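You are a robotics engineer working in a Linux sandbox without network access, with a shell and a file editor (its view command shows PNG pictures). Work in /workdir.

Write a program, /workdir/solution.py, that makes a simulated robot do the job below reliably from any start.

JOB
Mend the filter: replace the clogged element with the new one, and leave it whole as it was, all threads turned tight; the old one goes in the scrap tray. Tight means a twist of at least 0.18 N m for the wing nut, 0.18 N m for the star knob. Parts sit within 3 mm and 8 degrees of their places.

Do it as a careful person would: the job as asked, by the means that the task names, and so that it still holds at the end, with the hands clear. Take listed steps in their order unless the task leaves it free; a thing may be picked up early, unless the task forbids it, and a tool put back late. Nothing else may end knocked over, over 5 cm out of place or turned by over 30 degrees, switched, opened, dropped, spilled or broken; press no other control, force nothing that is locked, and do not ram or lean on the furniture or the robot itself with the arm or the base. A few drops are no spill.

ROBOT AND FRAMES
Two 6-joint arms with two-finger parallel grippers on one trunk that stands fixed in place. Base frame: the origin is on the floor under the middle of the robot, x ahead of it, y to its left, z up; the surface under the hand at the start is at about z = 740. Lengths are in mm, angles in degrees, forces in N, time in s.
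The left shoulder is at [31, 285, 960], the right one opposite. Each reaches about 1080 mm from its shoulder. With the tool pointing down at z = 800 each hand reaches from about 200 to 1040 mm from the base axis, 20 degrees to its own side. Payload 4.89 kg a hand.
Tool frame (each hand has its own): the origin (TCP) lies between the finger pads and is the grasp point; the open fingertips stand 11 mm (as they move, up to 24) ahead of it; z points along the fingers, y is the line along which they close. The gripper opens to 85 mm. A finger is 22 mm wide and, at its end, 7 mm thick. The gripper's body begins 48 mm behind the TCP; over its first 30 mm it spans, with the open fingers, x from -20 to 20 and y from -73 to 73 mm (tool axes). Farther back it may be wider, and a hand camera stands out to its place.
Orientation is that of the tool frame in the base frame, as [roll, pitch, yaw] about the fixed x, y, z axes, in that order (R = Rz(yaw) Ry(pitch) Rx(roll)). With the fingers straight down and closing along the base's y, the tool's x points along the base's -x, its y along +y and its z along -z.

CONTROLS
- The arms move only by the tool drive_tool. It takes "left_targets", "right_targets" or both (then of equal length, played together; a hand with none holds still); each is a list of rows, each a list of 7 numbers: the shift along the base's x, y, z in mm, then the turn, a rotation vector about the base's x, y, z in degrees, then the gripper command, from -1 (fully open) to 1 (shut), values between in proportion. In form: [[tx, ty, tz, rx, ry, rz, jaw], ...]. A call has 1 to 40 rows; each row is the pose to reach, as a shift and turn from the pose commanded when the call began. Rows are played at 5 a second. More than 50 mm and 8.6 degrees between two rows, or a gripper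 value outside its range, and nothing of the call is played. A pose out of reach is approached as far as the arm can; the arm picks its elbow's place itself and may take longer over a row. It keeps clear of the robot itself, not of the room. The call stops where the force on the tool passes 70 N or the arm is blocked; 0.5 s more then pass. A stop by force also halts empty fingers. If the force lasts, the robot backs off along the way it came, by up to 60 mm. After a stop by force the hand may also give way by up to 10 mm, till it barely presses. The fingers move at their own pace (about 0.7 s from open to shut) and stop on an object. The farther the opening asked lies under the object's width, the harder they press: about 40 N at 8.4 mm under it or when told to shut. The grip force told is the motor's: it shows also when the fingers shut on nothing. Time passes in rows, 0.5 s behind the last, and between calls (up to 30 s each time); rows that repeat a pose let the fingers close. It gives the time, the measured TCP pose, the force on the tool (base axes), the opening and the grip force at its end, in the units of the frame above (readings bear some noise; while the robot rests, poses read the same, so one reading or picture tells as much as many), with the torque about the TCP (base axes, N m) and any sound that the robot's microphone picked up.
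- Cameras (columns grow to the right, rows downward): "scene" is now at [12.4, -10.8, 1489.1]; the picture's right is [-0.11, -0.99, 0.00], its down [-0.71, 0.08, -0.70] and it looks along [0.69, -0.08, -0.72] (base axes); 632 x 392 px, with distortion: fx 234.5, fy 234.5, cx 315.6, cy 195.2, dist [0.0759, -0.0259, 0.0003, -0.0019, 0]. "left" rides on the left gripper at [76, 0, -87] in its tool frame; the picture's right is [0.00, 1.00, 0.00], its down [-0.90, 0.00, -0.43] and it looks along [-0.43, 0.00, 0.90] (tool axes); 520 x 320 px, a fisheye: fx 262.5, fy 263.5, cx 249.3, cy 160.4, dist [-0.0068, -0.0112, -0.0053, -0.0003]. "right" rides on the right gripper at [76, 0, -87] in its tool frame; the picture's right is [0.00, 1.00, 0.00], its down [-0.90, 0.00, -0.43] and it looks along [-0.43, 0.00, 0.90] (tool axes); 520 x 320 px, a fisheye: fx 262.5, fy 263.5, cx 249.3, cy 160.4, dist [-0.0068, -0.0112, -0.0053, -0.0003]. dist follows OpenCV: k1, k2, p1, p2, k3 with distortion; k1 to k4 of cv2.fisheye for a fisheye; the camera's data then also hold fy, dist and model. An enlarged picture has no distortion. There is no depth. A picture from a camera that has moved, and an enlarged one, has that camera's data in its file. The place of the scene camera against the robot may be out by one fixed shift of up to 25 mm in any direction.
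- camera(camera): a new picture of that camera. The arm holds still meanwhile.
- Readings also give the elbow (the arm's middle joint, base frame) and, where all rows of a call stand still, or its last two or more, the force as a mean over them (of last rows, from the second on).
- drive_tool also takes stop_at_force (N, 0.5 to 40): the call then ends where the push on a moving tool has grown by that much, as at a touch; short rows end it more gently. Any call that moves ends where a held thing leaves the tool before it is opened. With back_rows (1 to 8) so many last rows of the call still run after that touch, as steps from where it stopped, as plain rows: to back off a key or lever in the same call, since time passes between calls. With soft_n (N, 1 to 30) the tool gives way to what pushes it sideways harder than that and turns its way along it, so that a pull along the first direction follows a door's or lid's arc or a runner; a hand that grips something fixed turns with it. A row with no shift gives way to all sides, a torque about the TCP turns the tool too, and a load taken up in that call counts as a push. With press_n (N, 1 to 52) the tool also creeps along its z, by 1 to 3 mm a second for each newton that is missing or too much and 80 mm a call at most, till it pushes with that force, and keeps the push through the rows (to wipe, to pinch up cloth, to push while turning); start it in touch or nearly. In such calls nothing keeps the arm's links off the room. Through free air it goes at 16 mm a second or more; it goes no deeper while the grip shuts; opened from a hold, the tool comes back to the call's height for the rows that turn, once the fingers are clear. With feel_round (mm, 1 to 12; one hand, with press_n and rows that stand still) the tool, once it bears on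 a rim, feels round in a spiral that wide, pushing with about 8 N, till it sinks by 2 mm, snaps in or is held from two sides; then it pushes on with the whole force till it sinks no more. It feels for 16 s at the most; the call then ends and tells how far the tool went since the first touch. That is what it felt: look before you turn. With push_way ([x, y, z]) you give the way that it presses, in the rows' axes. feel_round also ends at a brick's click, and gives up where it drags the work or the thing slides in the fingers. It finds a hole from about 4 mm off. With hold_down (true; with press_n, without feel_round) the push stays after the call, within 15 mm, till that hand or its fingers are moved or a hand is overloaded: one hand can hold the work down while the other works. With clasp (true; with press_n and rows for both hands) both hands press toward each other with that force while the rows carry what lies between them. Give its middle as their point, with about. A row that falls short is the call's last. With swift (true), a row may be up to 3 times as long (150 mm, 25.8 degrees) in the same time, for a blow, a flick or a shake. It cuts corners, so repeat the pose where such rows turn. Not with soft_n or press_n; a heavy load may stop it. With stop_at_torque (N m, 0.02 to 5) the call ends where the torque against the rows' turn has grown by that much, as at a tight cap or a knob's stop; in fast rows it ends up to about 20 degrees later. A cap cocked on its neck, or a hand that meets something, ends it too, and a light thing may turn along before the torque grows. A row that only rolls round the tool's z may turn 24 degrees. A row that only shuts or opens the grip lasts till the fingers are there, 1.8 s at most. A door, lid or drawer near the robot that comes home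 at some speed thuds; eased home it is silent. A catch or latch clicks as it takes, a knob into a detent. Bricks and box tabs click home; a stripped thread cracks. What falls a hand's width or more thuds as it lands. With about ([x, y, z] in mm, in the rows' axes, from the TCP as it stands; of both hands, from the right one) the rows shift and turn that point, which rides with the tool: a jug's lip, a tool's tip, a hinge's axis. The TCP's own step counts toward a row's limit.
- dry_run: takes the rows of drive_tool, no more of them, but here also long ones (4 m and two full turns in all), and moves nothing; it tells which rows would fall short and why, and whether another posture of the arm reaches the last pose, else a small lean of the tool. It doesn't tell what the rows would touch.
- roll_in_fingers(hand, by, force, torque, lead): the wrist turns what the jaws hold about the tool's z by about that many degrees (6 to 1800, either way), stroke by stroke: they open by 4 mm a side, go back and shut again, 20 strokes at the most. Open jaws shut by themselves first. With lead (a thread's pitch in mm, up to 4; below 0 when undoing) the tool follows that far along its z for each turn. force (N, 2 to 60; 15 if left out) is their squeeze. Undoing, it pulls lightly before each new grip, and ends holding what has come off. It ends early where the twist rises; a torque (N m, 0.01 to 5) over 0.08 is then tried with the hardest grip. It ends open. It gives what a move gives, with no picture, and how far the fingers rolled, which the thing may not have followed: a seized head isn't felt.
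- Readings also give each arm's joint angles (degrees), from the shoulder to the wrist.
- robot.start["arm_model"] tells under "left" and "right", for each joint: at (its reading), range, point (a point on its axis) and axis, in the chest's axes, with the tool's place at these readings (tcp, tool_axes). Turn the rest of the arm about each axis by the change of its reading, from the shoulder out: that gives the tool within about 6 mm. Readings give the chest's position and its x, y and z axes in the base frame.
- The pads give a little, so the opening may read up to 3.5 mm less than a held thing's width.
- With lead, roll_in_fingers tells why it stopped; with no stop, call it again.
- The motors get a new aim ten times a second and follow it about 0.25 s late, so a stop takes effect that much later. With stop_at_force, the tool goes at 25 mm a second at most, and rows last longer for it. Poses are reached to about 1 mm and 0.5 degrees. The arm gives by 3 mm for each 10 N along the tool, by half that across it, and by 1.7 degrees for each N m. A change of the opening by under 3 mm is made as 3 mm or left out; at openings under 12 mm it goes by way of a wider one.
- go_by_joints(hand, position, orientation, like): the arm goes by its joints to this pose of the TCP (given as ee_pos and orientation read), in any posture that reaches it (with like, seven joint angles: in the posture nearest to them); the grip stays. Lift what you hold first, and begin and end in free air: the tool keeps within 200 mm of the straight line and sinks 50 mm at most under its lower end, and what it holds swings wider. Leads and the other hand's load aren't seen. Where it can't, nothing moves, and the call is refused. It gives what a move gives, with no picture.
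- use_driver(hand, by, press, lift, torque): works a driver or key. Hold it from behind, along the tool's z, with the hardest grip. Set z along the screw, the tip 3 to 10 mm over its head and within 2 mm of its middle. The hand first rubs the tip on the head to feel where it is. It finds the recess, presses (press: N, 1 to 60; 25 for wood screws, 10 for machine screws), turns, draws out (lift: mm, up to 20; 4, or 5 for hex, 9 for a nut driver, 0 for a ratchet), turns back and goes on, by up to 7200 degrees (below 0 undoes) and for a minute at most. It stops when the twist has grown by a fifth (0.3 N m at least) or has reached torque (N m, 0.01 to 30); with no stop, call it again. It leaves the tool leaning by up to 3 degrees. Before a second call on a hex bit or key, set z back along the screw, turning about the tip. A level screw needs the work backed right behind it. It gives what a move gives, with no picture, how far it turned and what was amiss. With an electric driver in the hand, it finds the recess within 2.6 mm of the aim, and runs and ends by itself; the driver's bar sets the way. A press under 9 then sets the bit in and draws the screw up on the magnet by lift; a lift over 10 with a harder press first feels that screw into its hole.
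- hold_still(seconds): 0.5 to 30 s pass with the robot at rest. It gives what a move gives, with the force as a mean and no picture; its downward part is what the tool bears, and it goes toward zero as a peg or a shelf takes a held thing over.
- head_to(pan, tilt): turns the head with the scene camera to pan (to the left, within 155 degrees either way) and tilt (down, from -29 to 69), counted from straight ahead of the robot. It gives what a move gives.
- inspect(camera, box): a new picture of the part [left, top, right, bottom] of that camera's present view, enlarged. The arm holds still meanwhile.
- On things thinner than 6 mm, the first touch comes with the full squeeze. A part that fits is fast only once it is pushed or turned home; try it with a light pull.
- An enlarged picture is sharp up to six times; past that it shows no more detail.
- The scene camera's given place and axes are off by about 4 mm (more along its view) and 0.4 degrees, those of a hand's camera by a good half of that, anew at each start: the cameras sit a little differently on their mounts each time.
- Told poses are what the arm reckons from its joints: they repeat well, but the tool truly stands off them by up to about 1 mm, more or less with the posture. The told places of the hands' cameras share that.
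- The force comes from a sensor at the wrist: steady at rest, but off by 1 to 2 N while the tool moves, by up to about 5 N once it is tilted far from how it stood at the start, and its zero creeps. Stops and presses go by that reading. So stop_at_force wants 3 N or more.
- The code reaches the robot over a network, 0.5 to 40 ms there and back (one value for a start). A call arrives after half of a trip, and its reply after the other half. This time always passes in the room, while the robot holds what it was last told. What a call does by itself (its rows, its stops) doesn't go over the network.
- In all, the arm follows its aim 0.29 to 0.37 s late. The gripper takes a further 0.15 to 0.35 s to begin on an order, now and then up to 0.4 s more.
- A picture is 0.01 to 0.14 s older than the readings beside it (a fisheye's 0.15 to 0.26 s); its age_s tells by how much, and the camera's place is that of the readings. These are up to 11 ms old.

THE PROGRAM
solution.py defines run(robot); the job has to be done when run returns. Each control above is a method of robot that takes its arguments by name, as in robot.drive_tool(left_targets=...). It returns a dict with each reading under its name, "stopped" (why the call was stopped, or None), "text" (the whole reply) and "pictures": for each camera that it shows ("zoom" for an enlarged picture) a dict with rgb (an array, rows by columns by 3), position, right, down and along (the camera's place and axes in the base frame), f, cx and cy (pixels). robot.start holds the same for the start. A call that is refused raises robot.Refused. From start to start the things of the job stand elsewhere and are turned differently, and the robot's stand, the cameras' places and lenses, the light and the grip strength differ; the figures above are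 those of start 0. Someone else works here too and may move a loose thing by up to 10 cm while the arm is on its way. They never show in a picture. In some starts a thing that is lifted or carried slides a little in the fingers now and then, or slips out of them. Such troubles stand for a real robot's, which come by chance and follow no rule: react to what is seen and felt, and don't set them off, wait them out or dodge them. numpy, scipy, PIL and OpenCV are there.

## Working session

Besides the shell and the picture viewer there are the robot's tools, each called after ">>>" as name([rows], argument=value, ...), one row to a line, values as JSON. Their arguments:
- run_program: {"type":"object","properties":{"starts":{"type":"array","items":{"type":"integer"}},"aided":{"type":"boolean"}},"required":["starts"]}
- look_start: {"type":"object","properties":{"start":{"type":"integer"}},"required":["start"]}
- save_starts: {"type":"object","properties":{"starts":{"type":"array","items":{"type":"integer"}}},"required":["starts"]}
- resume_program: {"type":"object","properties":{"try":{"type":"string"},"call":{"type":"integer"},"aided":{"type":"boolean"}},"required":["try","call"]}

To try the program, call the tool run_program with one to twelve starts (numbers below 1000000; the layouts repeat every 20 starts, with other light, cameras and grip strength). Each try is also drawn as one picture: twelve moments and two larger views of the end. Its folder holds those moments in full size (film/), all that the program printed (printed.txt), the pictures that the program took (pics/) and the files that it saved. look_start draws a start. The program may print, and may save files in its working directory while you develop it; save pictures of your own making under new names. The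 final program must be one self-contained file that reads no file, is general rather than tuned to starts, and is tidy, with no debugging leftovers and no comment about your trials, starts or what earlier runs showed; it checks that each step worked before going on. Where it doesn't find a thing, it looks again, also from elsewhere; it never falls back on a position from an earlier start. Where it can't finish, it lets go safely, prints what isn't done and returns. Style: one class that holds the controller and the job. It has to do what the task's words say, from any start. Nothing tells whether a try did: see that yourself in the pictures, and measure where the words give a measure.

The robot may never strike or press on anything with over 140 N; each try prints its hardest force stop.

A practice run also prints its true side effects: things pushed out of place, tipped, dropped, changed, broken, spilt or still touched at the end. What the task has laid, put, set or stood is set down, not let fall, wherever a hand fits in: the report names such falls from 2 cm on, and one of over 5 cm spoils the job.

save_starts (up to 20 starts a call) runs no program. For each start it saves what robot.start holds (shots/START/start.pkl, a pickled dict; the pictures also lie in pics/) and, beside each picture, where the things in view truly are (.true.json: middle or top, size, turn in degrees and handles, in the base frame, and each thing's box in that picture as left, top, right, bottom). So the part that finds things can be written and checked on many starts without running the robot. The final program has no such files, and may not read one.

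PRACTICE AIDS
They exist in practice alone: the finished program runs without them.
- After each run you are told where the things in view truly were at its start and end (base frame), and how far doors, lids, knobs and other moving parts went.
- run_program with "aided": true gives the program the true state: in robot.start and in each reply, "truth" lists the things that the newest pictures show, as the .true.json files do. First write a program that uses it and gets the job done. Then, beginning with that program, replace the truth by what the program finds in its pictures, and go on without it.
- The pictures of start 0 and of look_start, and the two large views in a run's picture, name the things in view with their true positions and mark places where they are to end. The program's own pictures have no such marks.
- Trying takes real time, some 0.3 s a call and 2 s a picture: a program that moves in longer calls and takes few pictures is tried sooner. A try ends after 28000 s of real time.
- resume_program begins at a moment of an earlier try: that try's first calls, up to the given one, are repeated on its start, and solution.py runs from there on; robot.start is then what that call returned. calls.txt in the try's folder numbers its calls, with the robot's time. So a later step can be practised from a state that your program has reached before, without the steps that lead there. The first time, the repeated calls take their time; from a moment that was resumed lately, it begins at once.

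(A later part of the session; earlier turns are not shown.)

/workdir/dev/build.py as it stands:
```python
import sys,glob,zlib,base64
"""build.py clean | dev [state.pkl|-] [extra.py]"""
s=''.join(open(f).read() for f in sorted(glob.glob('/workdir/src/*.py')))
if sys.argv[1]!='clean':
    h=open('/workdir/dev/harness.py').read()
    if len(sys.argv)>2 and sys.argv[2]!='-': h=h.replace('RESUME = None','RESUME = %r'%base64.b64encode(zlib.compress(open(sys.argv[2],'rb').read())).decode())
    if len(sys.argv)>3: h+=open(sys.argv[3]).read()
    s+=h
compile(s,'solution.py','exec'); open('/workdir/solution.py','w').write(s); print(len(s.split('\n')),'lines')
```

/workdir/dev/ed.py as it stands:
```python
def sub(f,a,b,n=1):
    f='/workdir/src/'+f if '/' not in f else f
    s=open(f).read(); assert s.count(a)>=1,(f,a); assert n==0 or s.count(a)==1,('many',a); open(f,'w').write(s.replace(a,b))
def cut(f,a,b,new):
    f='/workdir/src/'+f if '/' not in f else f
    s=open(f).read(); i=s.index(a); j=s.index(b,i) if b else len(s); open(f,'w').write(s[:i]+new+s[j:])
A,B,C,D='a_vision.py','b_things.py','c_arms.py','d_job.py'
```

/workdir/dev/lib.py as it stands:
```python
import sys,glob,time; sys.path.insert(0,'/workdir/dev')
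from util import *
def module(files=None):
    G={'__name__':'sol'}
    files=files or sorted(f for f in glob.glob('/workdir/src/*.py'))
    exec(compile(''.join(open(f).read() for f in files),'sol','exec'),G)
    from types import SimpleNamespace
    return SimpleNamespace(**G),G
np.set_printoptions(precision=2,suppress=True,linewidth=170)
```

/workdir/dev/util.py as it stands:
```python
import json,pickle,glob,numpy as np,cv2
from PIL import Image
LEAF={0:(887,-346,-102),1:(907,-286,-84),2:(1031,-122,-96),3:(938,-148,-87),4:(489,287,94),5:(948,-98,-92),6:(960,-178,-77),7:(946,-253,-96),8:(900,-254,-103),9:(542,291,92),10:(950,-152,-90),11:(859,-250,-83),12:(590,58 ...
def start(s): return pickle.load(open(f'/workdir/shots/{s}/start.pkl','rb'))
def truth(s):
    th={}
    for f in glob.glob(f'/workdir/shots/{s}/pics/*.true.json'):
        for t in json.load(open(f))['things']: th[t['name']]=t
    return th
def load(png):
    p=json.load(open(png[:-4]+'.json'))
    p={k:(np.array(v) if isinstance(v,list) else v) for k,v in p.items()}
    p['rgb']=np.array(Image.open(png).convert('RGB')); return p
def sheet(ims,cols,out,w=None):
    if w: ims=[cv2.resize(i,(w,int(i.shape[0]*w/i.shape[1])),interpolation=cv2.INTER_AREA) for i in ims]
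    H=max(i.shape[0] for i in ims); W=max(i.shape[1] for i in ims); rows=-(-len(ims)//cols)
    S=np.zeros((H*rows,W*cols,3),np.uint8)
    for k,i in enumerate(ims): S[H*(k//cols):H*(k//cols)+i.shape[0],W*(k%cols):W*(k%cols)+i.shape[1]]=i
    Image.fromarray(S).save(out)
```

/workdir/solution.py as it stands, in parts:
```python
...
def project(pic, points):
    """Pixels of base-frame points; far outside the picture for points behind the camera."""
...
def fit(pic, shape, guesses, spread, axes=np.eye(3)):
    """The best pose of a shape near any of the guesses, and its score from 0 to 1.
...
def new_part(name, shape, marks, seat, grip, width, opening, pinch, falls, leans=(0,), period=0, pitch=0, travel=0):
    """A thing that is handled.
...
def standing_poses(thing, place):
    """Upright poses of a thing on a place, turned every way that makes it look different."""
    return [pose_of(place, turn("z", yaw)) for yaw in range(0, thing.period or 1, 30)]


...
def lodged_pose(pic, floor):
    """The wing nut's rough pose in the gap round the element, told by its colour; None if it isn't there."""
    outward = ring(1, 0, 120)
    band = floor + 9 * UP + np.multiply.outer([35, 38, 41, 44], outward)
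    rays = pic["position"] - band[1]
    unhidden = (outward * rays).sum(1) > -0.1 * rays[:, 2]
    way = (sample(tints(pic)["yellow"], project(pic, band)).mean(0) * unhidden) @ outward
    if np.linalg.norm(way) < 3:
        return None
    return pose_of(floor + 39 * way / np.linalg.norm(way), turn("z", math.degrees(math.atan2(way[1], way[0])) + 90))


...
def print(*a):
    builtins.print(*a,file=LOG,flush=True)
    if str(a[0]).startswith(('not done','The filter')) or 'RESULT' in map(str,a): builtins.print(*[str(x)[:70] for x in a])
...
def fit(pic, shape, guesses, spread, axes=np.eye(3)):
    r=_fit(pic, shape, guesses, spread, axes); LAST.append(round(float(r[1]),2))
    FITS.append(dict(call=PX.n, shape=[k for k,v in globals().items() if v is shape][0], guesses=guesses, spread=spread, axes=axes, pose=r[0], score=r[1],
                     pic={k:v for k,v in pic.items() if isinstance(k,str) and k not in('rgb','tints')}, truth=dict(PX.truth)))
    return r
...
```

```bash
cd /workdir && cut -c1-190 runs/064_start29/log.txt | head -150
```

```text
[154 230] STEP remove wing nut
[159 236]   match l wing nut [0.63] [779.76  29.22 859.52] 90 t0 err [-0.24 -0.78 -0.48] tilt 0 dyaw -0
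[165 246]   grasp l wing nut [779.76  29.22 885.22  89.99   0.  ] z 885.9 yaw 90 F [-0.8  0.5  0.5] Tz 0.01 w 15.9 g 41.8
[245 357]   unscrew -8N/0 -11N/1 -8N/1 -8N/0 -8N/0 -9N/0 -8N/1 -11N/1 -11N/1 -11N/1 -9N/1 -11N/1 0N/1
[252 366]   grip wing nut [0.61, 0.61] True moved [ 0.   -0.29  1.59] tilt 0.2 foot [ 680.42 -144.47  888.54] err [ 0.39 -0.47 -2.46] tilt 0 dyaw -0
[258 379]   touch True -1.4 z 765.8 yaw 15 F [-0.4  0.5  1.4] Tz 0.0 w 15.9 g 42.1
[259 379]   grip wing nut [0.58, 0.59] True moved [ 0.    0.08 -0.4 ] tilt 0.7 foot [ 679.37 -144.1   738.23] err [ 0.42 -0.21 -1.77] tilt 0 dyaw -0
[264 385]   match l wing nut [0.71] [ 679.07 -144.56  739.2 ] 170 t0 err [ 0.07 -0.56 -0.8 ] tilt 0 dyaw 0
[266 385]   match l wing nut [0.71] [ 679.12 -144.59  739.2 ] 170 t0 err [ 0.12 -0.59 -0.8 ] tilt 0 dyaw 0
[271 395]   match r wing nut [0.7] [ 683.97 -143.69  739.2 ] -10 t0 err [ 4.97  0.31 -0.8 ] tilt 0 dyaw 0
[271 395]   best pinch wing nut tilt 0 at [40.  0. 41.] None
[271 395] RESULT no pinch at 0
[273 395]   match r wing nut [0.7] [ 683.91 -143.69  739.2 ] -10 t0 err [ 4.91  0.31 -0.8 ] tilt 0 dyaw 0
[276 399]   match r wing nut [0.69] [ 684.13 -143.69  739.2 ] -10 t0 err [ 5.13  0.31 -0.8 ] tilt 0 dyaw 0
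[276 399]   best pinch wing nut tilt 0 at [-34.64  20.    41.  ] ('left', array([743.43,  50.39, 814.23, -30.  , -15.  ]))
[290 427]   FIRM 125.0
[297 436] INJECTED 150 45 25 (array([-8.11, 40.79, 48.8 ]), 90, 162.0, 297)
[297 436] STEP remove wing nut
[298 436]   match l star knob [0.7, 0.71] [750.86 196.5  739.2 ] -0 t0 err [ 0.86 -1.5  -0.8 ] tilt 0 dyaw -0
[299 436]   match l hood [0.67, 0.61] [564.3  -50.51 739.2 ] -0 t0 err [ 0.3  -0.51 -0.8 ] tilt 0
[300 436]   match l new element [0.77, 0.36] [817.61 306.47 739.2 ] -0 t0 err [-0.39 -2.53 -0.8 ] tilt 0
[303 456]   match l wing nut [0.19] NONE [780.11  29.21 866.4 ] 
[304 456]   match l wing nut [0.25] NONE [780.11  29.21 866.4 ] 
trouble: the wing nut is not where it was
[306 456]   match l star knob [0.71, 0.7] [750.73 196.85 739.2 ] 60 t0 err [ 0.73 -1.15 -0.8 ] tilt 0 dyaw -0
[307 456]   match l hood [0.22, 0.38] NONE [788.11 237.21 739.2 ] 
[308 456]   match l hood [0.23, 0.41] NONE [ 712.11 -170.79  739.2 ] 
[310 456]   match r hood [0.74, 0.52] [566.42 -54.48 739.2 ] -0 t0 err [ 2.42 -4.48 -0.8 ] tilt 0
[311 456]   match l new element [0.76, 0.75] [817.9  306.93 739.2 ] -0 t0 err [-0.1  -2.07 -0.8 ] tilt 0
[312 456]   match r wing nut [] NONE [760.11  69.21 780.2 ] 
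[319 501]   match l wing nut [] [774.48  67.81 780.2 ] -172 t0 err [ 2.48 -2.19  2.2 ] tilt 90 dyaw 26
[322 504]   match l wing nut [] [775.41  67.93 780.2 ] -173 t0 err [ 3.41 -2.07  2.2 ] tilt 90 dyaw 25
[322 504]   best pinch wing nut tilt 0 at [-4.7  38.72 41.  ] ('left', array([774.81,  72.81, 807.55, -83.07, -28.  ]))
[328 517]   pinched z 813.7 yaw -83 F [-5.3 11.3 13.6] Tz 0.12 w 17.3 g 41.2
[330 518]    STOP stopped in row 3 (left hand): the held thing left the tool; the commanded pose is now the measured one
trouble: stopped in row 3 (left hand): the held thing left the tool; the commanded pose is now the measured one
[336 523]   match l star knob [0.2, 0.26] NONE [ 684.11 -570.79  739.2 ] 
[337 523]   match l star knob [0.16, 0.24] NONE [ 780.11 -570.79  739.2 ] 
[338 523]   match l star knob [0.18, 0.24] NONE [ 740.11 -570.79  739.2 ] 
[340 523]   match r star knob [0.59, 0.59] [751.53 192.12 739.2 ] -0 t0 err [ 1.53 -5.88 -0.8 ] tilt 0 dyaw -0
[341 523]   match l hood [0.69, 0.5] [564.02 -50.81 739.2 ] -0 t0 err [ 0.02 -0.81 -0.8 ] tilt 0
[342 523]   match l new element [0.19, 0.15] NONE [ 792.11 -518.79  739.2 ] 
[343 523]   match r new element [0.74, 0.73] [816.67 301.01 739.2 ] -0 t0 err [-1.33 -7.99 -0.8 ] tilt 0
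[346 569]   match l wing nut [0.17] NONE [780.11  29.21 866.4 ] 
[347 569]   match l wing nut [0.26] NONE [780.11  29.21 866.4 ] 
trouble: the wing nut is not where it was
[349 569]   match l star knob [0.7, 0.7] [750.9  196.44 739.2 ] -0 t0 err [ 0.9  -1.56 -0.8 ] tilt 0 dyaw -0
[350 569]   match l hood [0.22, 0.38] NONE [788.11 237.21 739.2 ] 
[351 569]   match l hood [0.23, 0.41] NONE [ 712.11 -170.79  739.2 ] 
[353 569]   match r hood [0.74, 0.51] [566.36 -54.5  739.2 ] -0 t0 err [ 2.36 -4.5  -0.8 ] tilt 0
[354 569]   match l new element [0.75, 0.75] [818.01 306.49 739.2 ] -0 t0 err [ 0.01 -2.51 -0.8 ] tilt 0
[361 607]   match l wing nut [] [784.93  67.91 780.2 ] 173 t0 err [ 1.93 -4.09  0.2 ] tilt 78 dyaw 7
[364 609]   match l wing nut [] [784.55  67.96 780.2 ] 173 t0 err [ 1.55 -4.04  0.2 ] tilt 78 dyaw 7
[364 609]   best pinch wing nut tilt 0 at [ 4.44 38.75 41.  ] ('left', array([785.11,  72.85, 807.55, -96.54, -28.  ]))
[370 622]   pinched z 812.6 yaw -97 F [-0.5  5.2 10. ] Tz 0.01 w 38.1 g 41.3
[382 643]   touch True -1.9 z 769.7 yaw 30 F [ 1.6 -0.1 -0.1] Tz 0.1 w 37.5 g 42.0
[382 643]   laid wing nut tilt 0 low -1.9 [874.31 199.92 769.7   30.35 -27.5 ] z 769.7 yaw 30 F [ 1.6 -0.1 -0.1] Tz 0.1 w 37.5 g 42.0
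[388 648]   match l wing nut [0.22, 0.67] [887.08 204.68 747.12] 22 t90 err [-0.24 -0.95 -0.9 ] tilt 90 dyaw -89
[391 660]   match l wing nut [0.19, 0.68] [887.46 204.33 747.14] 22 t90 err [ 0.17 -1.37 -0.85] tilt 90 dyaw -89
[391 660]   best pinch wing nut tilt 90 at [ 98.06 171.42   0.  ] ('left', array([874.45, 199.15, 764.2 ,  21.72,  -0.  ]))
[397 676]   pinched z 764.1 yaw 22 F [0.  0.6 1. ] Tz 0.01 w 38.9 g 40.9
[405 696]   touch True -0.1 z 763.2 yaw 72 F [-1.9  2.8  1.7] Tz 0.36 w 38.9 g 41.2
[405 696]   laid wing nut tilt 28 low -0.1 [703.83 253.37 763.2   72.28  62.  ] z 763.2 yaw 72 F [-1.9  2.8  1.7] Tz 0.36 w 38.9 g 41.2
[413 702]   match l wing nut [0.73, 0.59] [704.27 246.97 739.2 ] 172 t0 err [ 0.27 -1.03 -0.8 ] tilt 0 dyaw -0
[416 713]   match l wing nut [0.71, 0.71] [704.22 246.86 739.2 ] -8 t0 err [ 0.22 -1.14 -0.8 ] tilt 0 dyaw -0
[419 720]   match l wing nut [0.67, 0.68] [704.51 246.91 739.2 ] -8 t0 err [ 0.51 -1.09 -0.8 ] tilt 0 dyaw -0
[424 733]   match l wing nut [0.62] [703.14 247.11 739.2 ] -9 t0 err [-0.86 -0.89 -0.8 ] tilt 0 dyaw -1
[426 736]   grasp l wing nut [704.51 246.91 764.9   -8.41   0.  ] z 765.2 yaw -8 F [-0.7  0.2  0.8] Tz 0.03 w 15.9 g 40.9
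[431 742]   grip wing nut [0.29, 0.66] True moved [-0.52 -0.85  0.35] tilt 0.3 foot [ 680.58 -144.58  889.15] err [-0.48 -0.58 -0.85] tilt 1 dyaw 0
[437 755]   touch True -0.6 z 764.9 yaw 15 F [-0.6  0.2  1.1] Tz 0.01 w 15.9 g 41.2
[438 755]   grip wing nut [0.64, 0.63] True moved [ 0.    0.17 -0.21] tilt 0.2 foot [ 679.69 -143.68  738.77] err [-0.28 -0.69 -1.23] tilt 1 dyaw 0
[443 761]   match l wing nut [0.68] [ 679.95 -143.77  739.2 ] 15 t0 err [-0.05 -0.77 -0.8 ] tilt 0 dyaw 0
[443 761] RESULT (150, 45, 25) True 3 324
[445 761]   match l wing nut [0.68] [ 680.   -143.83  739.2 ] 15 t0 err [ 0.   -0.83 -0.8 ] tilt 0 dyaw 0
[450 771]   match r wing nut [0.7] [ 684.79 -142.72  739.2 ] 15 t0 err [ 4.79  0.28 -0.8 ] tilt 0 dyaw 0
[450 771]   best pinch wing nut tilt 0 at [  6.95 -39.39  41.  ] ('right', array([787.91, -15.02, 807.55, 100.  , -28.  ]))
[460 791]   FIRM 105.0
[467 800] INJECTED -80 30 45 (array([ -1.11, -33.21,  52.8 ]), 50, -7.0, 467)
[467 800] STEP remove wing nut
[469 800]   match l star knob [0.26, 0.36] NONE [ 648.11 -246.79  739.2 ] 
[470 800]   match l star knob [0.22, 0.37] NONE [ 736.11 -246.79  739.2 ] 
[476 818]   match l star knob [0.67, 0.67] [750.92 196.82 739.2 ] -0 t0 err [ 0.92 -1.18 -0.8 ] tilt 0 dyaw -0
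[477 818]   match l hood [0.72, 0.68] [564.07 -50.69 739.2 ] -0 t0 err [ 0.07 -0.69 -0.8 ] tilt 0
[478 818]   match l hood [0.72, 0.53] [563.98 -50.73 739.2 ] -0 t0 err [-0.02 -0.73 -0.8 ] tilt 0
[479 818]   match l hood [0.25, 0.43] NONE [608.11 429.21 739.2 ] 
[481 818]   match r hood [0.4, 0.52] NONE [ 536.11 -122.79  739.2 ] 
[482 818]   match r hood [0.73, 0.73] [566.38 -54.85 739.2 ] -0 t0 err [ 2.38 -4.85 -0.8 ] tilt 0
[483 818]   match l new element [0.72, 0.72] [824.31 313.25 739.2 ] -0 t0 err [ 0.31 -1.75 -0.8 ] tilt 0
[486 848]   match l wing nut [0.18] NONE [780.11  29.21 866.4 ] 
[487 848]   match l wing nut [0.24] NONE [780.11  29.21 866.4 ] 
trouble: the wing nut is not where it was
[489 848]   match l star knob [0.71, 0.7] [750.76 196.48 739.2 ] 60 t0 err [ 0.76 -1.52 -0.8 ] tilt 0 dyaw -0
[490 848]   match l hood [0.22, 0.39] NONE [796.11 241.21 739.2 ] 
[491 848]   match l hood [0.23, 0.43] NONE [ 712.11 -170.79  739.2 ] 
[493 848]   match r hood [0.39, 0.51] NONE [ 536.11 -122.79  739.2 ] 
[494 848]   match r hood [0.74, 0.75] [566.47 -54.78 739.2 ] -0 t0 err [ 2.47 -4.78 -0.8 ] tilt 0
[495 848]   match l new element [0.76, 0.26] [824.13 312.37 739.2 ] -0 t0 err [ 0.13 -2.63 -0.8 ] tilt 0
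[496 848]   match r wing nut [] [781.65  -9.76 780.2 ] 2 t0 err [ 2.65 -5.76 -1.8 ] tilt 50 dyaw 9
[501 894]   match r wing nut [] [785.93  -9.35 780.2 ] 9 t0 err [ 6.93 -5.35 -1.8 ] tilt 50 dyaw 16
[501 894]   best pinch wing nut tilt 0 at [  5.82 -38.56  41.  ] ('right', array([787.06, -16.83, 806.66,  98.58, -40.  ]))
[507 909]   pinched z 811.1 yaw 99 F [ 1.  -5.8  9.9] Tz 0.16 w 18.9 g 42.0
[517 928]   touch True +0.8 z 771.0 yaw 16 F [-0.2 -0.2  1. ] Tz 0.02 w 18.9 g 41.8
[517 928]   laid wing nut tilt 1 low 0.8 [ 740.93 -141.91  771.     15.56  -40.  ] z 771.0 yaw 16 F [-0.2 -0.2  1. ] Tz 0.02 w 18.9 g 41.8
[523 933]   match r wing nut [0.65, 0.48] [ 756.78 -142.39  739.2 ] 66 t0 err [ 5.78  1.61 -0.8 ] tilt 0 dyaw -0
[526 942]   match r wing nut [0.69, 0.69] [ 755.48 -144.02  739.2 ] 66 t0 err [ 4.48 -0.02 -0.8 ] tilt 0 dyaw -0
[529 951]   match r wing nut [0.64, 0.67] [ 751.77 -145.47  763.39] -114 t162 err [2.   1.31 3.86] tilt 0 dyaw -0
trouble: the wing nut has fallen over
[532 951]   match l star knob [0.28, 0.35] NONE [ 648.11 -246.79  739.2 ] 
[533 951]   match l star knob [0.25, 0.38] NONE [ 736.11 -246.79  739.2 ] 
[539 976]   match l star knob [0.67, 0.68] [750.85 196.79 739.2 ] -0 t0 err [ 0.85 -1.21 -0.8 ] tilt 0 dyaw -0
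[540 976]   match l hood [0.72, 0.67] [564.1  -50.56 739.2 ] -0 t0 err [ 0.1  -0.56 -0.8 ] tilt 0
[541 976]   match l hood [0.72, 0.53] [564.11 -50.56 739.2 ] -0 t0 err [ 0.11 -0.56 -0.8 ] tilt 0
[542 976]   match l hood [0.25, 0.36] NONE [608.11 429.21 739.2 ] 
[544 976]   match r hood [0.73, 0.49] [566.32 -54.49 739.2 ] -0 t0 err [ 2.32 -4.49 -0.8 ] tilt 0
[545 976]   match l wing nut [0.69, 0.47] [ 750.91 -145.13  739.2 ] 65 t0 err [-0.09 -1.13 -0.8 ] tilt 0 dyaw -1
[546 976]   match l new element [0.73, 0.72] [824.3  313.22 739.2 ] -0 t0 err [ 0.3  -1.78 -0.8 ] tilt 0
[547 976]   match l wing nut [0.69, 0.69] [ 750.91 -145.1   739.2 ] 65 t0 err [-0.09 -1.1  -0.8 ] tilt 0 dyaw -1
[552 1019]   match r wing nut [0.66, 0.66] [ 755.65 -144.51  739.2 ] 66 t0 err [ 4.65 -0.51 -0.8 ] tilt 0 dyaw -0
[555 1028]   match r wing nut [0.65, 0.68] [ 751.77 -145.32  763.24] 66 t163 err [1.57 1.48 3.67] tilt 0 dyaw 0
trouble: the wing nut has fallen over
[558 1028]   match l star knob [0.26, 0.24] NONE [ 648.11 -246.79  739.2 ] 
[559 1028]   match l star knob [0.23, 0.36] NONE [ 736.11 -246.79  739.2 ] 
[565 1051]   match l star knob [0.67, 0.67] [751.24 196.94 739.2 ] -0 t0 err [ 1.24 -1.06 -0.8 ] tilt 0 dyaw -0
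[566 1051]   match l hood [0.72, 0.66] [564.38 -50.49 739.2 ] -0 t0 err [ 0.38 -0.49 -0.8 ] tilt 0
[567 1051]   match l hood [0.72, 0.52] [564.38 -50.44 739.2 ] -0 t0 err [ 0.38 -0.44 -0.8 ] tilt 0
[568 1051]   match l hood [0.25, 0.36] NONE [608.11 429.21 739.2 ] 
[570 1051]   match r hood [0.38, 0.5] NONE [ 536.11 -122.79  739.2 ] 
[571 1051]   match r hood [0.73, 0.74] [566.39 -54.88 739.2 ] -0 t0 err [ 2.39 -4.88 -0.8 ] tilt 0
[572 1051]   match l wing nut [0.68, 0.49] [ 751.34 -145.05  739.2 ] 66 t0 err [ 0.34 -1.05 -0.8 ] tilt 0 dyaw -0
[573 1051]   match l new element [0.72, 0.73] [824.64 313.43 739.2 ] -0 t0 err [ 0.64 -1.57 -0.8 ] tilt 0
[574 1051]   match l wing nut [0.68, 0.69] [ 751.34 -145.08  739.2 ] 66 t0 err [ 0.34 -1.08 -0.8 ] tilt 0 dyaw -0
[579 1098]   match r wing nut [0.68, 0.68] [ 755.66 -143.9   739.2 ] 66 t0 err [ 4.66  0.1  -0.8 ] tilt 0 dyaw -0
[582 1107]   match r wing nut [0.64, 0.65] [ 753.47 -141.66  739.2 ] 66 t0 err [ 2.47  2.34 -0.8 ] tilt 0 dyaw -0
[587 1121]   match r wing nut [0.64] [ 752.02 -143.44  739.2 ] 66 t0 err [ 1.02  0.56 -0.8 ] tilt 0 dyaw -0
[589 1124]   grasp r wing nut [ 753.47 -141.66  764.9    65.78    0.  ] z 764.6 yaw 66 F [0.9 0.1 0.8] Tz -0.01 w 15.9 g 41.7
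[594 1130]   grip wing nut [0.51, 0.63] True moved [-3.84  0.02  3.92] tilt 1.8 foot [ 683.35 -143.34  885.79] err [ 4.06  1.55 -4.22] tilt 0 dyaw -0
[600 1143]   touch True -3.9 z 764.7 yaw 15 F [0.9 0.6 1.5] Tz 0.0 w 15.9 g 42.0
[601 1143]   grip wing nut [0.59, 0.6] True moved [-0.01 -0.22  0.28] tilt 0.2 foot [ 680.55 -144.06  735.07] err [ 4.55  1.9  -4.93] tilt 0 dyaw 0
[606 1150]   match r wing nut [0.67] [ 680.2  -144.84  739.2 ] 15 t0 err [ 4.2   1.16 -0.8 ] tilt 0 dyaw 0
[611 1159]   match l wing nut [0.68] [ 676.31 -146.43  739.2 ] 15 t0 err [ 0.31 -0.43 -0.8 ] tilt 0 dyaw 0
[616 1168]   match l wing nut [0.62] [ 675.38 -146.65  739.2 ] 15 t0 err [-0.62 -0.65 -0.8 ] tilt 0 dyaw -0
[618 1171]   grasp l wing nut [ 676.31 -146.43  764.9    15.07    0.  ] z 764.9 yaw 15 F [-0.1  0.4  0.6] Tz 0.06 w 15.9 g 42.1
[623 1175]   grip wing nut [0.59, 0.63] True moved [-0.01 -0.58 -0.17] tilt 0.1 foot [ 681.15 -144.55  889.17] err [-0.86 -0.54 -0.83] tilt 0 dyaw -0
[629 1188]   touch True -0.0 z 764.7 yaw 15 F [1.  0.1 1.1] Tz 0.03 w 15.9 g 41.9
[630 1188]   grip wing nut [0.57, 0.6] True moved [-0.   -0.1  -0.72] tilt 0.1 foot [ 679.98 -144.25  739.89] err [-1.03 -1.23 -0.11] tilt 0 dyaw -0
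[635 1194]   match l wing nut [0.68] [ 680.91 -143.94  739.2 ] 15 t0 err [-0.09 -0.94 -0.8 ] tilt 0 dyaw 0
[635 1194] RESULT (-80, 30, 45) True 3 394
[637 1194]   match l wing nut [0.68] [ 680.88 -144.1   739.2 ] 15 t0 err [-0.12 -1.1  -0.8 ] tilt 0 dyaw 0
[642 1205]   match r wing nut [0.69] [ 685.7  -143.65  739.2 ] 15 t0 err [ 4.7  -0.65 -0.8 ] tilt 0 dyaw 0
[642 1205]   best pinch wing nut tilt 0 at [20.   34.64 41.  ] ('left', array([804.42,  71.33, 805.95,  60.  ,  45.  ]))
```

```bash
cd /workdir && cut -c1-190 runs/064_start29/log.txt | sed -n 150,200p; ls -la --time-style=full-iso runs/064_start29 | head -12; ls -la --time-style=full-iso dev/x_dish.py runs/064_start29/pics | sed -n '1p;6p;$p'
```

```text
[642 1205]   best pinch wing nut tilt 0 at [20.   34.64 41.  ] ('left', array([804.42,  71.33, 805.95,  60.  ,  45.  ]))
[650 1223] RESULT inject failed the fingers missed the wing nut
[650 1223] STEP remove wing nut
[657 1228]   match r star knob [0.6, 0.61] [751.09 192.03 739.2 ] -0 t0 err [ 1.09 -5.97 -0.8 ] tilt 0 dyaw -0
[658 1228]   match r hood [0.37, 0.53] NONE [ 536.11 -122.79  739.2 ] 
[659 1228]   match r hood [0.72, 0.72] [566.2 -54.5 739.2] -0 t0 err [ 2.2 -4.5 -0.8] tilt 0
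[660 1228]   match l wing nut [0.7, 0.51] [717.34 -74.94 739.2 ] 6 t0 err [ 0.34 -0.94 -0.8 ] tilt 0 dyaw -0
[661 1228]   match r new element [0.74, 0.74] [822.4  306.74 739.2 ] -0 t0 err [-1.6  -8.26 -0.8 ] tilt 0
[662 1228]   match l wing nut [0.71, 0.71] [717.34 -74.95 739.2 ] 6 t0 err [ 0.34 -0.95 -0.8 ] tilt 0 dyaw -0
[667 1261]   match r wing nut [0.7, 0.69] [722.86 -73.96 739.2 ] 6 t0 err [ 5.86  0.04 -0.8 ] tilt 0 dyaw 0
[667 1261]   best pinch wing nut tilt 0 at [ -57.25 -103.17    0.  ] ('left', array([722.86, -73.96, 765.2 ,  96.08,  -0.  ]))
[675 1284]   pinched z 765.7 yaw 96 F [ 0.2  0.5 -0.1] Tz 0.04 w 38.9 g 41.7
[683 1299]   touch True +0.1 z 765.8 yaw 90 F [-0.7  1.   1.4] Tz 0.02 w 38.9 g 41.9
[683 1299]   laid wing nut tilt 0 low 0.0 [ 680.59 -144.08  765.8    89.7    -0.  ] z 765.8 yaw 90 F [-0.7  1.   1.4] Tz 0.02 w 38.9 g 41.9
[689 1304]   match l wing nut [0.7, 0.69] [ 680.99 -144.54  739.2 ] -2 t0 err [-0.01 -0.54 -0.8 ] tilt 0 dyaw -1
[694 1318]   match r wing nut [0.7, 0.7] [ 685.97 -143.66  739.2 ] -1 t0 err [ 4.97  0.34 -0.8 ] tilt 0 dyaw -0
[699 1332]   match l wing nut [0.7, 0.71] [ 681.45 -144.33  739.2 ] -2 t0 err [ 0.45 -0.33 -0.8 ] tilt 0 dyaw -1
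[706 1351]   match l wing nut [0.62] [ 681.5  -144.14  739.2 ] 178 t0 err [ 0.5  -0.14 -0.8 ] tilt 0 dyaw -1
[708 1354]   grasp l wing nut [ 681.45 -144.33  764.9  -181.55    0.  ] z 764.8 yaw -182 F [-0.7  1.2  0.4] Tz 0.03 w 15.9 g 41.5
[715 1365]   grip wing nut [0.58, 0.65] True moved [-1.4  -0.56  0.65] tilt 1.4 foot [ 681.92 -144.3   888.25] err [ 0.68 -0.35 -1.75] tilt 0 dyaw -0
[721 1378]   touch True -0.8 z 764.7 yaw 15 F [-0.9 -0.7  1.2] Tz 0.02 w 15.9 g 42.0
[722 1378]   grip wing nut [0.65, 0.64] True moved [-0.    0.27  0.15] tilt 0.2 foot [ 680.69 -144.76  738.28] err [-0.29 -0.73 -1.72] tilt 1 dyaw -0
[727 1384]   match l wing nut [0.68] [ 680.13 -145.24  739.2 ] 15 t0 err [ 0.13 -1.24 -0.8 ] tilt 0 dyaw -0
[727 1384] STEP withdraw
[731 1390] END
total 2764
drwxr-xr-x   4 agent agent    4096 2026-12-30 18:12:47.638233210 +0000 .
drwxr-xr-x 164 agent agent    4096 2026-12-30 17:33:44.222338450 +0000 ..
-rw-r--r--   1 agent agent   15397 1970-01-01 00:00:00.000000000 +0000 calls.txt
drwxr-xr-x   2 agent agent    4096 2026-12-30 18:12:47.590233212 +0000 film
-rw-r--r--   1 agent agent 1762152 1970-01-01 00:00:00.000000000 +0000 film.png
-rw-r--r--   1 agent agent  860496 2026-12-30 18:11:59.142235388 +0000 fits.pkl
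-rw-r--r--   1 agent agent   16534 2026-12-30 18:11:59.142235388 +0000 log.txt
drwxr-xr-x   2 agent agent   12288 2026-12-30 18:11:50.647264667 +0000 pics
-rw-r--r--   1 agent agent      85 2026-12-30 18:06:46.770249416 +0000 printed.txt
-rw-r--r--   1 agent agent   90191 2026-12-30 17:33:44.230242499 +0000 solution.py
-rw-r--r--   1 agent agent    6555 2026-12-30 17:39:24.843944384 +0000 state_154.pkl
-rw-r--r-- 1 agent agent  1593 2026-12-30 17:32:37.592354041 +0000 dev/x_dish.py
drwxr-xr-x 4 agent agent   4096 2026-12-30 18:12:47.638233210 +0000 ..
-rw-r--r-- 1 agent agent 242367 1970-01-01 00:00:00.000000000 +0000 783_zoom.png
```

```bash
cd /workdir && python3 - <<'EOF'
import sys; sys.path.insert(0,'dev')
from ed import *
sub(B,'''    """The wing nut's rough pose in the gap round the element, told by its colour; None if it isn't there."""''',
'''    """The wing nut's rough pose on the dish's floor beside the element, told by its colour; or None."""''')
EOF
python3 dev/build.py clean && awk 'length>120' solution.py | wc -l && grep -c "pickle\|truth\|open(" solution.py; diff sol_063.py solution.py; cp solution.py sol_065.py; rm -rf src_v8; cp -r src src_v8
```

```text
1370 lines
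0
0
325c325
< TRAY_FLOOR = 4.0
---
> DISH_FLOOR, TRAY_FLOOR = 41.0, 4.0
461a462,473
> def lodged_pose(pic, floor):
>     """The wing nut's rough pose on the dish's floor beside the element, told by its colour; or None."""
>     outward = ring(1, 0, 120)
>     band = floor + 9 * UP + np.multiply.outer([35, 38, 41, 44], outward)
>     rays = pic["position"] - band[1]
>     unhidden = (outward * rays).sum(1) > -0.1 * rays[:, 2]
>     way = (sample(tints(pic)["yellow"], project(pic, band)).mean(0) * unhidden) @ outward
>     if np.linalg.norm(way) < 3:
>         return None
>     return pose_of(floor + 39 * way / np.linalg.norm(way), turn("z", math.degrees(math.atan2(way[1], way[0])) + 90))
> 
> 
758a771,775
>     def in_dish(self, place):
>         """Whether a place is in the gap round the element, where a dropped wing nut may lodge."""
>         return (not self.on_stud(place) and apart(place, self.axis) < DISH.radius
>                 and place[2] > self.axis[2] + DISH_FLOOR - 1)
> 
861a879,880
>         if thing is self.nut and self.in_dish(place):
>             return lodged_pose(pic, self.axis + UP * DISH_FLOOR)
901c920,921
<                   and not (thing is self.old and other is self.tray)]
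---
>                   and not (thing is self.old and other is self.tray)
>                   and not (thing is self.nut and other is self.dish and self.in_dish(middle))]
919,920c939,942
<             places = sorted(sightings(view, thing, self.axis + UP * height, 600), key=lambda place: (
<                 sum(apart(place, other) < 20 for other in tried) > 1, known and apart(place, centre) > 130))
---
>             lodged = sightings(view, thing, self.axis + UP * DISH_FLOOR, 120) if thing is self.nut else []
>             places = [*filter(self.in_dish, lodged), *sightings(view, thing, self.axis + UP * height, 600)]
>             places.sort(key=lambda place: (sum(apart(place, other) < 20 for other in tried) > 1,
>                                            known and apart(place, centre) > 130))
952c974,976
<             hand = self.hand_over(self.place_of(part) + [50, 0, 0], heights)  # the camera nearly over it
---
>             place = self.place_of(part)
>             aside = (place - self.axis) * self.in_dish(place)  # to look past the element
>             hand = self.hand_over(place + aside + [50, 0, 0], heights)  # the camera nearly over it
1148a1173,1175
>         place = self.place_of(part)
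>         if self.in_dish(place):  # up and away from the element's side
>             self.move(hand, [hand.aim + [*(place - self.axis) * [0.2, 0.2, 0.3], 0, 0]])
```

>>> run_program(starts=[167,181,182,183,184,187,189,192,193,195,196,197])

```text
start 167: the program ran to its end; ended at 1137 s after 713 calls; force stops 0; side effects: none; picture: runs/065_start167/film.png
truly, at the start (base frame, mm): new element middle [609.0, -360.0, 772.0], turned -112.0 degrees; filter hood middle [670.0, -130.0, 843.0], turned -90.0 degrees; star knob middle [670.0, -130.0, 919.0], turned -90.0 degrees; scrap top [750.0, 230.0, 744.0], turned -90.0 degrees
truly, at the end (base frame, mm): filter hood middle [670.0, -130.0, 843.0], turned -90.0 degrees; star knob middle [670.0, -130.0, 919.0], turned -18.0 degrees; clogged element middle [749.0, 227.0, 776.0], turned 150.0 degrees; scrap top [750.0, 230.0, 744.0], turned -90.0 degrees
done: find the things
done: measure the filter
done: take the star knob off
trouble: stopped in row 8 (right hand): the held thing left the tool; the commanded pose is now the measured one
done: take the hood off
done: take the wing nut off
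trouble: stopped in row 13 (right hand): the held thing left the tool; the commanded pose is now the measured one
done: take the retaining plate off
done: put the clogged element in the tray
done: fit the new element
done: fit the retaining plate
done: fit the wing nut
done: fit the hood
done: fit the star knob
done: see that the clogged element is still in the tray
The filter is mended.

start 181: the program ran to its end; ended at 936 s after 601 calls; force stops 0; side effects: none; picture: runs/065_start181/film.png
truly, at the start (base frame, mm): new element middle [634.0, -236.0, 772.0], turned -144.0 degrees; filter hood middle [620.0, -80.0, 843.0], turned -90.0 degrees; star knob middle [620.0, -80.0, 919.0], turned -90.0 degrees; scrap top [700.0, 280.0, 744.0], turned -90.0 degrees; leaflet middle [907.0, -286.0, 873.0], turned -84.0 degrees; scrap tray middle [700.0, 280.0, 755.0], turned -90.0 degrees
truly, at the end (base frame, mm): filter hood middle [621.0, -80.0, 843.0], turned -86.0 degrees; star knob middle [620.0, -80.0, 919.0], turned -75.0 degrees; clogged element middle [704.0, 283.0, 776.0], turned 150.0 degrees; scrap top [700.0, 280.0, 744.0], turned -90.0 degrees
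done: find the things
done: measure the filter
done: take the star knob off
done: take the hood off
done: take the wing nut off
done: take the retaining plate off
done: put the clogged element in the tray
done: fit the new element
done: fit the retaining plate
done: fit the wing nut
done: fit the hood
done: fit the star knob
done: see that the clogged element is still in the tray
The filter is mended.

start 182: the program ran to its end; ended at 994 s after 655 calls; force stops 0; side effects: none; picture: runs/065_start182/film.png
truly, at the start (base frame, mm): new element middle [763.0, -249.0, 772.0], turned -66.0 degrees; filter hood middle [720.0, 70.0, 843.0], turned -90.0 degrees; star knob middle [720.0, 70.0, 919.0], turned -90.0 degrees; scrap top [800.0, 430.0, 744.0], turned -90.0 degrees
truly, at the end (base frame, mm): filter hood middle [721.0, 70.0, 843.0], turned -90.0 degrees; star knob middle [720.0, 70.0, 919.0], turned -15.0 degrees; clogged element middle [794.0, 424.0, 776.0], turned -90.0 degrees; scrap top [800.0, 430.0, 744.0], turned -90.0 degrees
done: find the things
done: measure the filter
trouble: the star knob has tipped in the fingers
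done: take the star knob off
done: take the hood off
done: take the wing nut off
done: take the retaining plate off
done: put the clogged element in the tray
done: fit the new element
done: fit the retaining plate
done: fit the wing nut
done: fit the hood
done: fit the star knob
done: see that the clogged element is still in the tray
The filter is mended.

start 183: the program ran to its end; ended at 1066 s after 669 calls; force stops 0; side effects: none; picture: runs/065_start183/film.png
truly, at the start (base frame, mm): new element middle [665.0, -200.0, 772.0], turned 91.0 degrees; filter hood middle [620.0, -30.0, 843.0], turned -90.0 degrees; star knob middle [620.0, -30.0, 919.0], turned -90.0 degrees; scrap top [700.0, 330.0, 744.0], turned -90.0 degrees; scrap tray middle [700.0, 330.0, 755.0], turned -90.0 degrees
truly, at the end (base frame, mm): filter hood middle [620.0, -29.0, 843.0], turned -90.0 degrees; star knob middle [620.0, -30.0, 919.0], turned -76.0 degrees; clogged element middle [698.0, 329.0, 776.0], turned -89.0 degrees; scrap top [700.0, 330.0, 744.0], turned -90.0 degrees
done: find the things
done: measure the filter
done: take the star knob off
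done: take the hood off
done: take the wing nut off
done: take the retaining plate off
done: put the clogged element in the tray
done: fit the new element
done: fit the retaining plate
trouble: stopped in row 6 (right hand): the held thing left the tool; the commanded pose is now the measured one
trouble: stopped in row 12 (right hand): the held thing left the tool; the commanded pose is now the measured one
done: fit the wing nut
done: fit the hood
done: fit the star knob
done: see that the clogged element is still in the tray
The filter is mended.

start 184: the program ran to its end; ended at 916 s after 589 calls; force stops 0; side effects: none; picture: runs/065_start184/film.png
truly, at the start (base frame, mm): new element middle [671.0, 304.0, 772.0], turned -136.0 degrees; filter hood middle [780.0, 30.0, 843.0], turned 90.0 degrees; star knob middle [780.0, 30.0, 919.0], turned 90.0 degrees; scrap top [700.0, -330.0, 744.0], turned 90.0 degrees; leaflet middle [489.0, 287.0, 873.0], turned 94.0 degrees
truly, at the end (base frame, mm): filter hood middle [780.0, 31.0, 843.0], turned 120.0 degrees; star knob middle [780.0, 30.0, 919.0], turned 166.0 degrees; clogged element middle [703.0, -330.0, 776.0], turned 90.0 degrees; scrap top [700.0, -330.0, 744.0], turned 90.0 degrees; leaflet middle [489.0, 287.0, 873.0], turned 94.0 degrees
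done: find the things
done: measure the filter
done: take the star knob off
done: take the hood off
done: take the wing nut off
done: take the retaining plate off
done: put the clogged element in the tray
done: fit the new element
done: fit the retaining plate
done: fit the wing nut
done: fit the hood
done: fit the star knob
done: see that the clogged element is still in the tray
The filter is mended.

start 187: the program ran to its end; ended at 1319 s after 799 calls; force stops 0; side effects: none; picture: runs/065_start187/film.png
truly, at the start (base frame, mm): new element middle [609.0, -360.0, 772.0], turned -112.0 degrees; filter hood middle [670.0, -130.0, 843.0], turned -90.0 degrees; star knob middle [670.0, -130.0, 919.0], turned -90.0 degrees; scrap top [750.0, 230.0, 744.0], turned -90.0 degrees
truly, at the end (base frame, mm): filter hood middle [671.0, -130.0, 843.0], turned -90.0 degrees; star knob middle [670.0, -130.0, 919.0], turned -16.0 degrees; clogged element middle [746.0, 228.0, 776.0], turned 153.0 degrees; scrap top [750.0, 230.0, 744.0], turned -90.0 degrees
done: find the things
done: measure the filter
done: take the star knob off
done: take the hood off
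trouble: stopped in row 4 (right hand): the held thing left the tool; the commanded pose is now the measured one
done: take the wing nut off
done: take the retaining plate off
done: put the clogged element in the tray
trouble: stopped in row 5 (right hand): the held thing left the tool; the commanded pose is now the measured one
done: fit the new element
trouble: stopped in row 5 (right hand): the held thing left the tool; the commanded pose is now the measured one
done: fit the retaining plate
done: fit the wing nut
done: fit the hood
done: fit the star knob
done: see that the clogged element is still in the tray
The filter is mended.

start 189: the program ran to its end; ended at 1665 s after 925 calls; force stops 0; side effects: none; picture: runs/065_start189/film.png
truly, at the start (base frame, mm): new element middle [818.0, 309.0, 772.0], turned 63.0 degrees; filter hood middle [780.0, 30.0, 843.0], turned 90.0 degrees; star knob middle [780.0, 30.0, 919.0], turned 90.0 degrees; scrap top [700.0, -330.0, 744.0], turned 90.0 degrees; leaflet middle [542.0, 291.0, 873.0], turned 92.0 degrees; scrap tray middle [700.0, -330.0, 755.0], turned 90.0 degrees
truly, at the end (base frame, mm): filter hood middle [779.0, 30.0, 843.0], turned 106.0 degrees; star knob middle [780.0, 30.0, 919.0], turned 165.0 degrees; clogged element middle [703.0, -330.0, 776.0], turned 90.0 degrees; scrap top [700.0, -330.0, 744.0], turned 90.0 degrees; leaflet middle [542.0, 291.0, 873.0], turned 92.0 degrees
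done: find the things
done: measure the filter
done: take the star knob off
done: take the hood off
done: take the wing nut off
done: take the retaining plate off
done: put the clogged element in the tray
done: fit the new element
done: fit the retaining plate
done: fit the wing nut
trouble: stopped in row 12 (left hand): the held thing left the tool; the commanded pose is now the measured one
trouble: stopped in row 8 (left hand): the held thing left the tool; the commanded pose is now the measured one
trouble: stopped in row 10 (left hand): the held thing left the tool; the commanded pose is now the measured one
trouble: stopped in row 9 (left hand): the held thing left the tool; the commanded pose is now the measured one
trouble: the hood is not where it was
trouble: the hood is not where it was
done: fit the hood
done: fit the star knob
done: see that the clogged element is still in the tray
The filter is mended.

start 192: the program ran to its end; ended at 1245 s after 750 calls; force stops 0; side effects: none; picture: runs/065_start192/film.png
truly, at the start (base frame, mm): new element middle [673.0, 204.0, 772.0], turned -8.0 degrees; filter hood middle [830.0, 180.0, 843.0], turned 90.0 degrees; star knob middle [830.0, 180.0, 919.0], turned 90.0 degrees; scrap top [750.0, -180.0, 744.0], turned 90.0 degrees; leaflet middle [597.0, 500.0, 873.0], turned 90.0 degrees
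truly, at the end (base frame, mm): filter hood middle [831.0, 180.0, 843.0], turned 89.0 degrees; star knob middle [830.0, 180.0, 919.0], turned 164.0 degrees; clogged element middle [750.0, -182.0, 776.0], turned 120.0 degrees; scrap top [750.0, -180.0, 744.0], turned 90.0 degrees; leaflet middle [597.0, 500.0, 873.0], turned 90.0 degrees
done: find the things
done: measure the filter
done: take the star knob off
done: take the hood off
done: take the wing nut off
done: take the retaining plate off
done: put the clogged element in the tray
trouble: stopped in row 6 (left hand): the held thing left the tool; the commanded pose is now the measured one
trouble: stopped in row 8 (left hand): the held thing left the tool; the commanded pose is now the measured one
done: fit the new element
done: fit the retaining plate
done: fit the wing nut
done: fit the hood
done: fit the star knob
done: see that the clogged element is still in the tray
The filter is mended.

start 193: the program ran to its end; ended at 948 s after 610 calls; force stops 0; side effects: none; picture: runs/065_start193/film.png
truly, at the start (base frame, mm): new element middle [821.0, -87.0, 772.0], turned 157.0 degrees; filter hood middle [720.0, 20.0, 843.0], turned -90.0 degrees; star knob middle [720.0, 20.0, 919.0], turned -90.0 degrees; scrap top [800.0, 380.0, 744.0], turned -90.0 degrees
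truly, at the end (base frame, mm): filter hood middle [721.0, 21.0, 843.0], turned -90.0 degrees; star knob middle [720.0, 20.0, 919.0], turned -70.0 degrees; clogged element middle [795.0, 379.0, 776.0], turned -90.0 degrees; scrap top [800.0, 380.0, 744.0], turned -90.0 degrees
done: find the things
done: measure the filter
done: take the star knob off
done: take the hood off
done: take the wing nut off
done: take the retaining plate off
done: put the clogged element in the tray
done: fit the new element
done: fit the retaining plate
done: fit the wing nut
done: fit the hood
done: fit the star knob
done: see that the clogged element is still in the tray
The filter is mended.

start 195: the program ran to its end; ended at 909 s after 599 calls; force stops 0; side effects: none; picture: runs/065_start195/film.png
truly, at the start (base frame, mm): new element middle [640.0, -257.0, 772.0], turned 60.0 degrees; filter hood middle [620.0, -130.0, 843.0], turned -90.0 degrees; star knob middle [620.0, -130.0, 919.0], turned -90.0 degrees; scrap top [700.0, 230.0, 744.0], turned -90.0 degrees
truly, at the end (base frame, mm): filter hood middle [620.0, -130.0, 843.0], turned -91.0 degrees; star knob middle [620.0, -130.0, 919.0], turned -16.0 degrees; clogged element middle [693.0, 225.0, 776.0], turned -180.0 degrees; scrap top [700.0, 230.0, 744.0], turned -90.0 degrees
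done: find the things
done: measure the filter
done: take the star knob off
done: take the hood off
done: take the wing nut off
done: take the retaining plate off
done: put the clogged element in the tray
done: fit the new element
done: fit the retaining plate
done: fit the wing nut
done: fit the hood
done: fit the star knob
done: see that the clogged element is still in the tray
The filter is mended.

start 196: the program ran to its end; ended at 921 s after 617 calls; force stops 0; side effects: none; picture: runs/065_start196/film.png
truly, at the start (base frame, mm): new element middle [749.0, -325.0, 772.0], turned -105.0 degrees; filter hood middle [620.0, 20.0, 843.0], turned -90.0 degrees; star knob middle [620.0, 20.0, 919.0], turned -90.0 degrees; scrap top [700.0, 380.0, 744.0], turned -90.0 degrees
truly, at the end (base frame, mm): filter hood middle [620.0, 20.0, 843.0], turned -90.0 degrees; star knob middle [620.0, 20.0, 919.0], turned -75.0 degrees; clogged element middle [701.0, 380.0, 776.0], turned -90.0 degrees; scrap top [700.0, 380.0, 744.0], turned -90.0 degrees
done: find the things
done: measure the filter
done: take the star knob off
done: take the hood off
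done: take the wing nut off
done: take the retaining plate off
done: put the clogged element in the tray
done: fit the new element
done: fit the retaining plate
done: fit the wing nut
done: fit the hood
done: fit the star knob
done: see that the clogged element is still in the tray
The filter is mended.

start 197: the program ran to its end; ended at 905 s after 597 calls; force stops 0; side effects: none; picture: runs/065_start197/film.png
truly, at the start (base frame, mm): new element middle [729.0, -375.0, 772.0], turned -63.0 degrees; filter hood middle [720.0, -80.0, 843.0], turned -90.0 degrees; star knob middle [720.0, -80.0, 919.0], turned -90.0 degrees; scrap top [800.0, 280.0, 744.0], turned -90.0 degrees; scrap tray middle [800.0, 280.0, 755.0], turned -90.0 degrees
truly, at the end (base frame, mm): filter hood middle [721.0, -79.0, 843.0], turned -90.0 degrees; star knob middle [720.0, -80.0, 919.0], turned -16.0 degrees; clogged element middle [798.0, 286.0, 776.0], turned -90.0 degrees; scrap top [800.0, 280.0, 744.0], turned -90.0 degrees
done: find the things
done: measure the filter
done: take the star knob off
done: take the hood off
done: take the wing nut off
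done: take the retaining plate off
done: put the clogged element in the tray
done: fit the new element
done: fit the retaining plate
done: fit the wing nut
done: fit the hood
done: fit the star knob
done: see that the clogged element is still in the tray
The filter is mended.
```

```bash
cd /workdir && cmp solution.py runs/065_start197/solution.py && echo same && python3 - <<'EOF'
import sys; sys.path.insert(0,'dev')
from lib import *
m,G=module()
AX={167:(670,-130),181:(620,-80),182:(720,70),183:(620,-30),184:(780,30),187:(670,-130),189:(780,30),192:(830,180),193:(720,20),195:(620,-130),196:(620,20),197:(720,-80)}
nut=m.new_part("wing nut", m.NUT, [], seat=120, grip=25.7, width=16, opening=50,pinch=(14, 58), falls=[],period=180)
ims=[];ends=[]
for s,ax in AX.items():
    seat=np.array([*ax,860.]); got=None
    for f in sorted(glob.glob(f'runs/065_start{s}/pics/*_zoom.png'),key=lambda f:int(f.split('/')[-1].split('_')[0]))[::-1]:
        p=load(f); px=m.project(p,seat+10*m.UP); H,W=p['rgb'].shape[:2]
        d=np.linalg.norm(seat-p['position'])
        if abs(px[0]-W/2)<W/6 and abs(px[1]-H/2)<H/6 and d<230 and W/p['f']*d<110:
            pose,sc=m.fit(p,m.NUT,m.standing_poses(nut,seat),[5,5,9,0,0,18])
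            if sc>0.5: got=(f,p,pose,sc); break
    f,p,pose,sc=got
    print(s,f.split('/')[-1],'nut foot off its seat',pose[:3,3]-seat,round(sc,2))
    im=cv2.resize(p['rgb'],(210,210),interpolation=cv2.INTER_AREA); cv2.putText(im,str(s),(3,16),0,0.55,(0,255,0),2); ims.append(im)
    e=np.array(Image.open(f'runs/065_start{s}/film.png').convert('RGB'))[600:1000,0:640]
    e=cv2.resize(e,(420,262),interpolation=cv2.INTER_AREA); cv2.putText(e,str(s),(3,16),0,0.55,(0,255,0),2); ends.append(e)
sheet(ims,6,'pics/nuts065.png'); sheet(ends,3,'pics/ends065.png')
EOF
```

```text
same
167 624_zoom.png nut foot off its seat [-1.52  1.21 -5.51] 0.61
181 520_zoom.png nut foot off its seat [ 0.27  2.27 -3.61] 0.59
182 578_zoom.png nut foot off its seat [-2.2  -1.16  3.41] 0.62
183 584_zoom.png nut foot off its seat [0.93 0.14 0.05] 0.61
184 512_zoom.png nut foot off its seat [-0.47  2.01  1.86] 0.62
187 712_zoom.png nut foot off its seat [2.09 1.49 0.61] 0.6
189 521_zoom.png nut foot off its seat [-1.04 -4.64  0.04] 0.6
192 668_zoom.png nut foot off its seat [ 0.1  -0.75 -0.23] 0.6
193 534_zoom.png nut foot off its seat [-0.6   0.75 -0.68] 0.61
195 516_zoom.png nut foot off its seat [ 2.17  1.04 -1.69] 0.63
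196 536_zoom.png nut foot off its seat [-3.36  2.29  3.63] 0.59
197 517_zoom.png nut foot off its seat [-0.22  0.81 -1.21] 0.6
```

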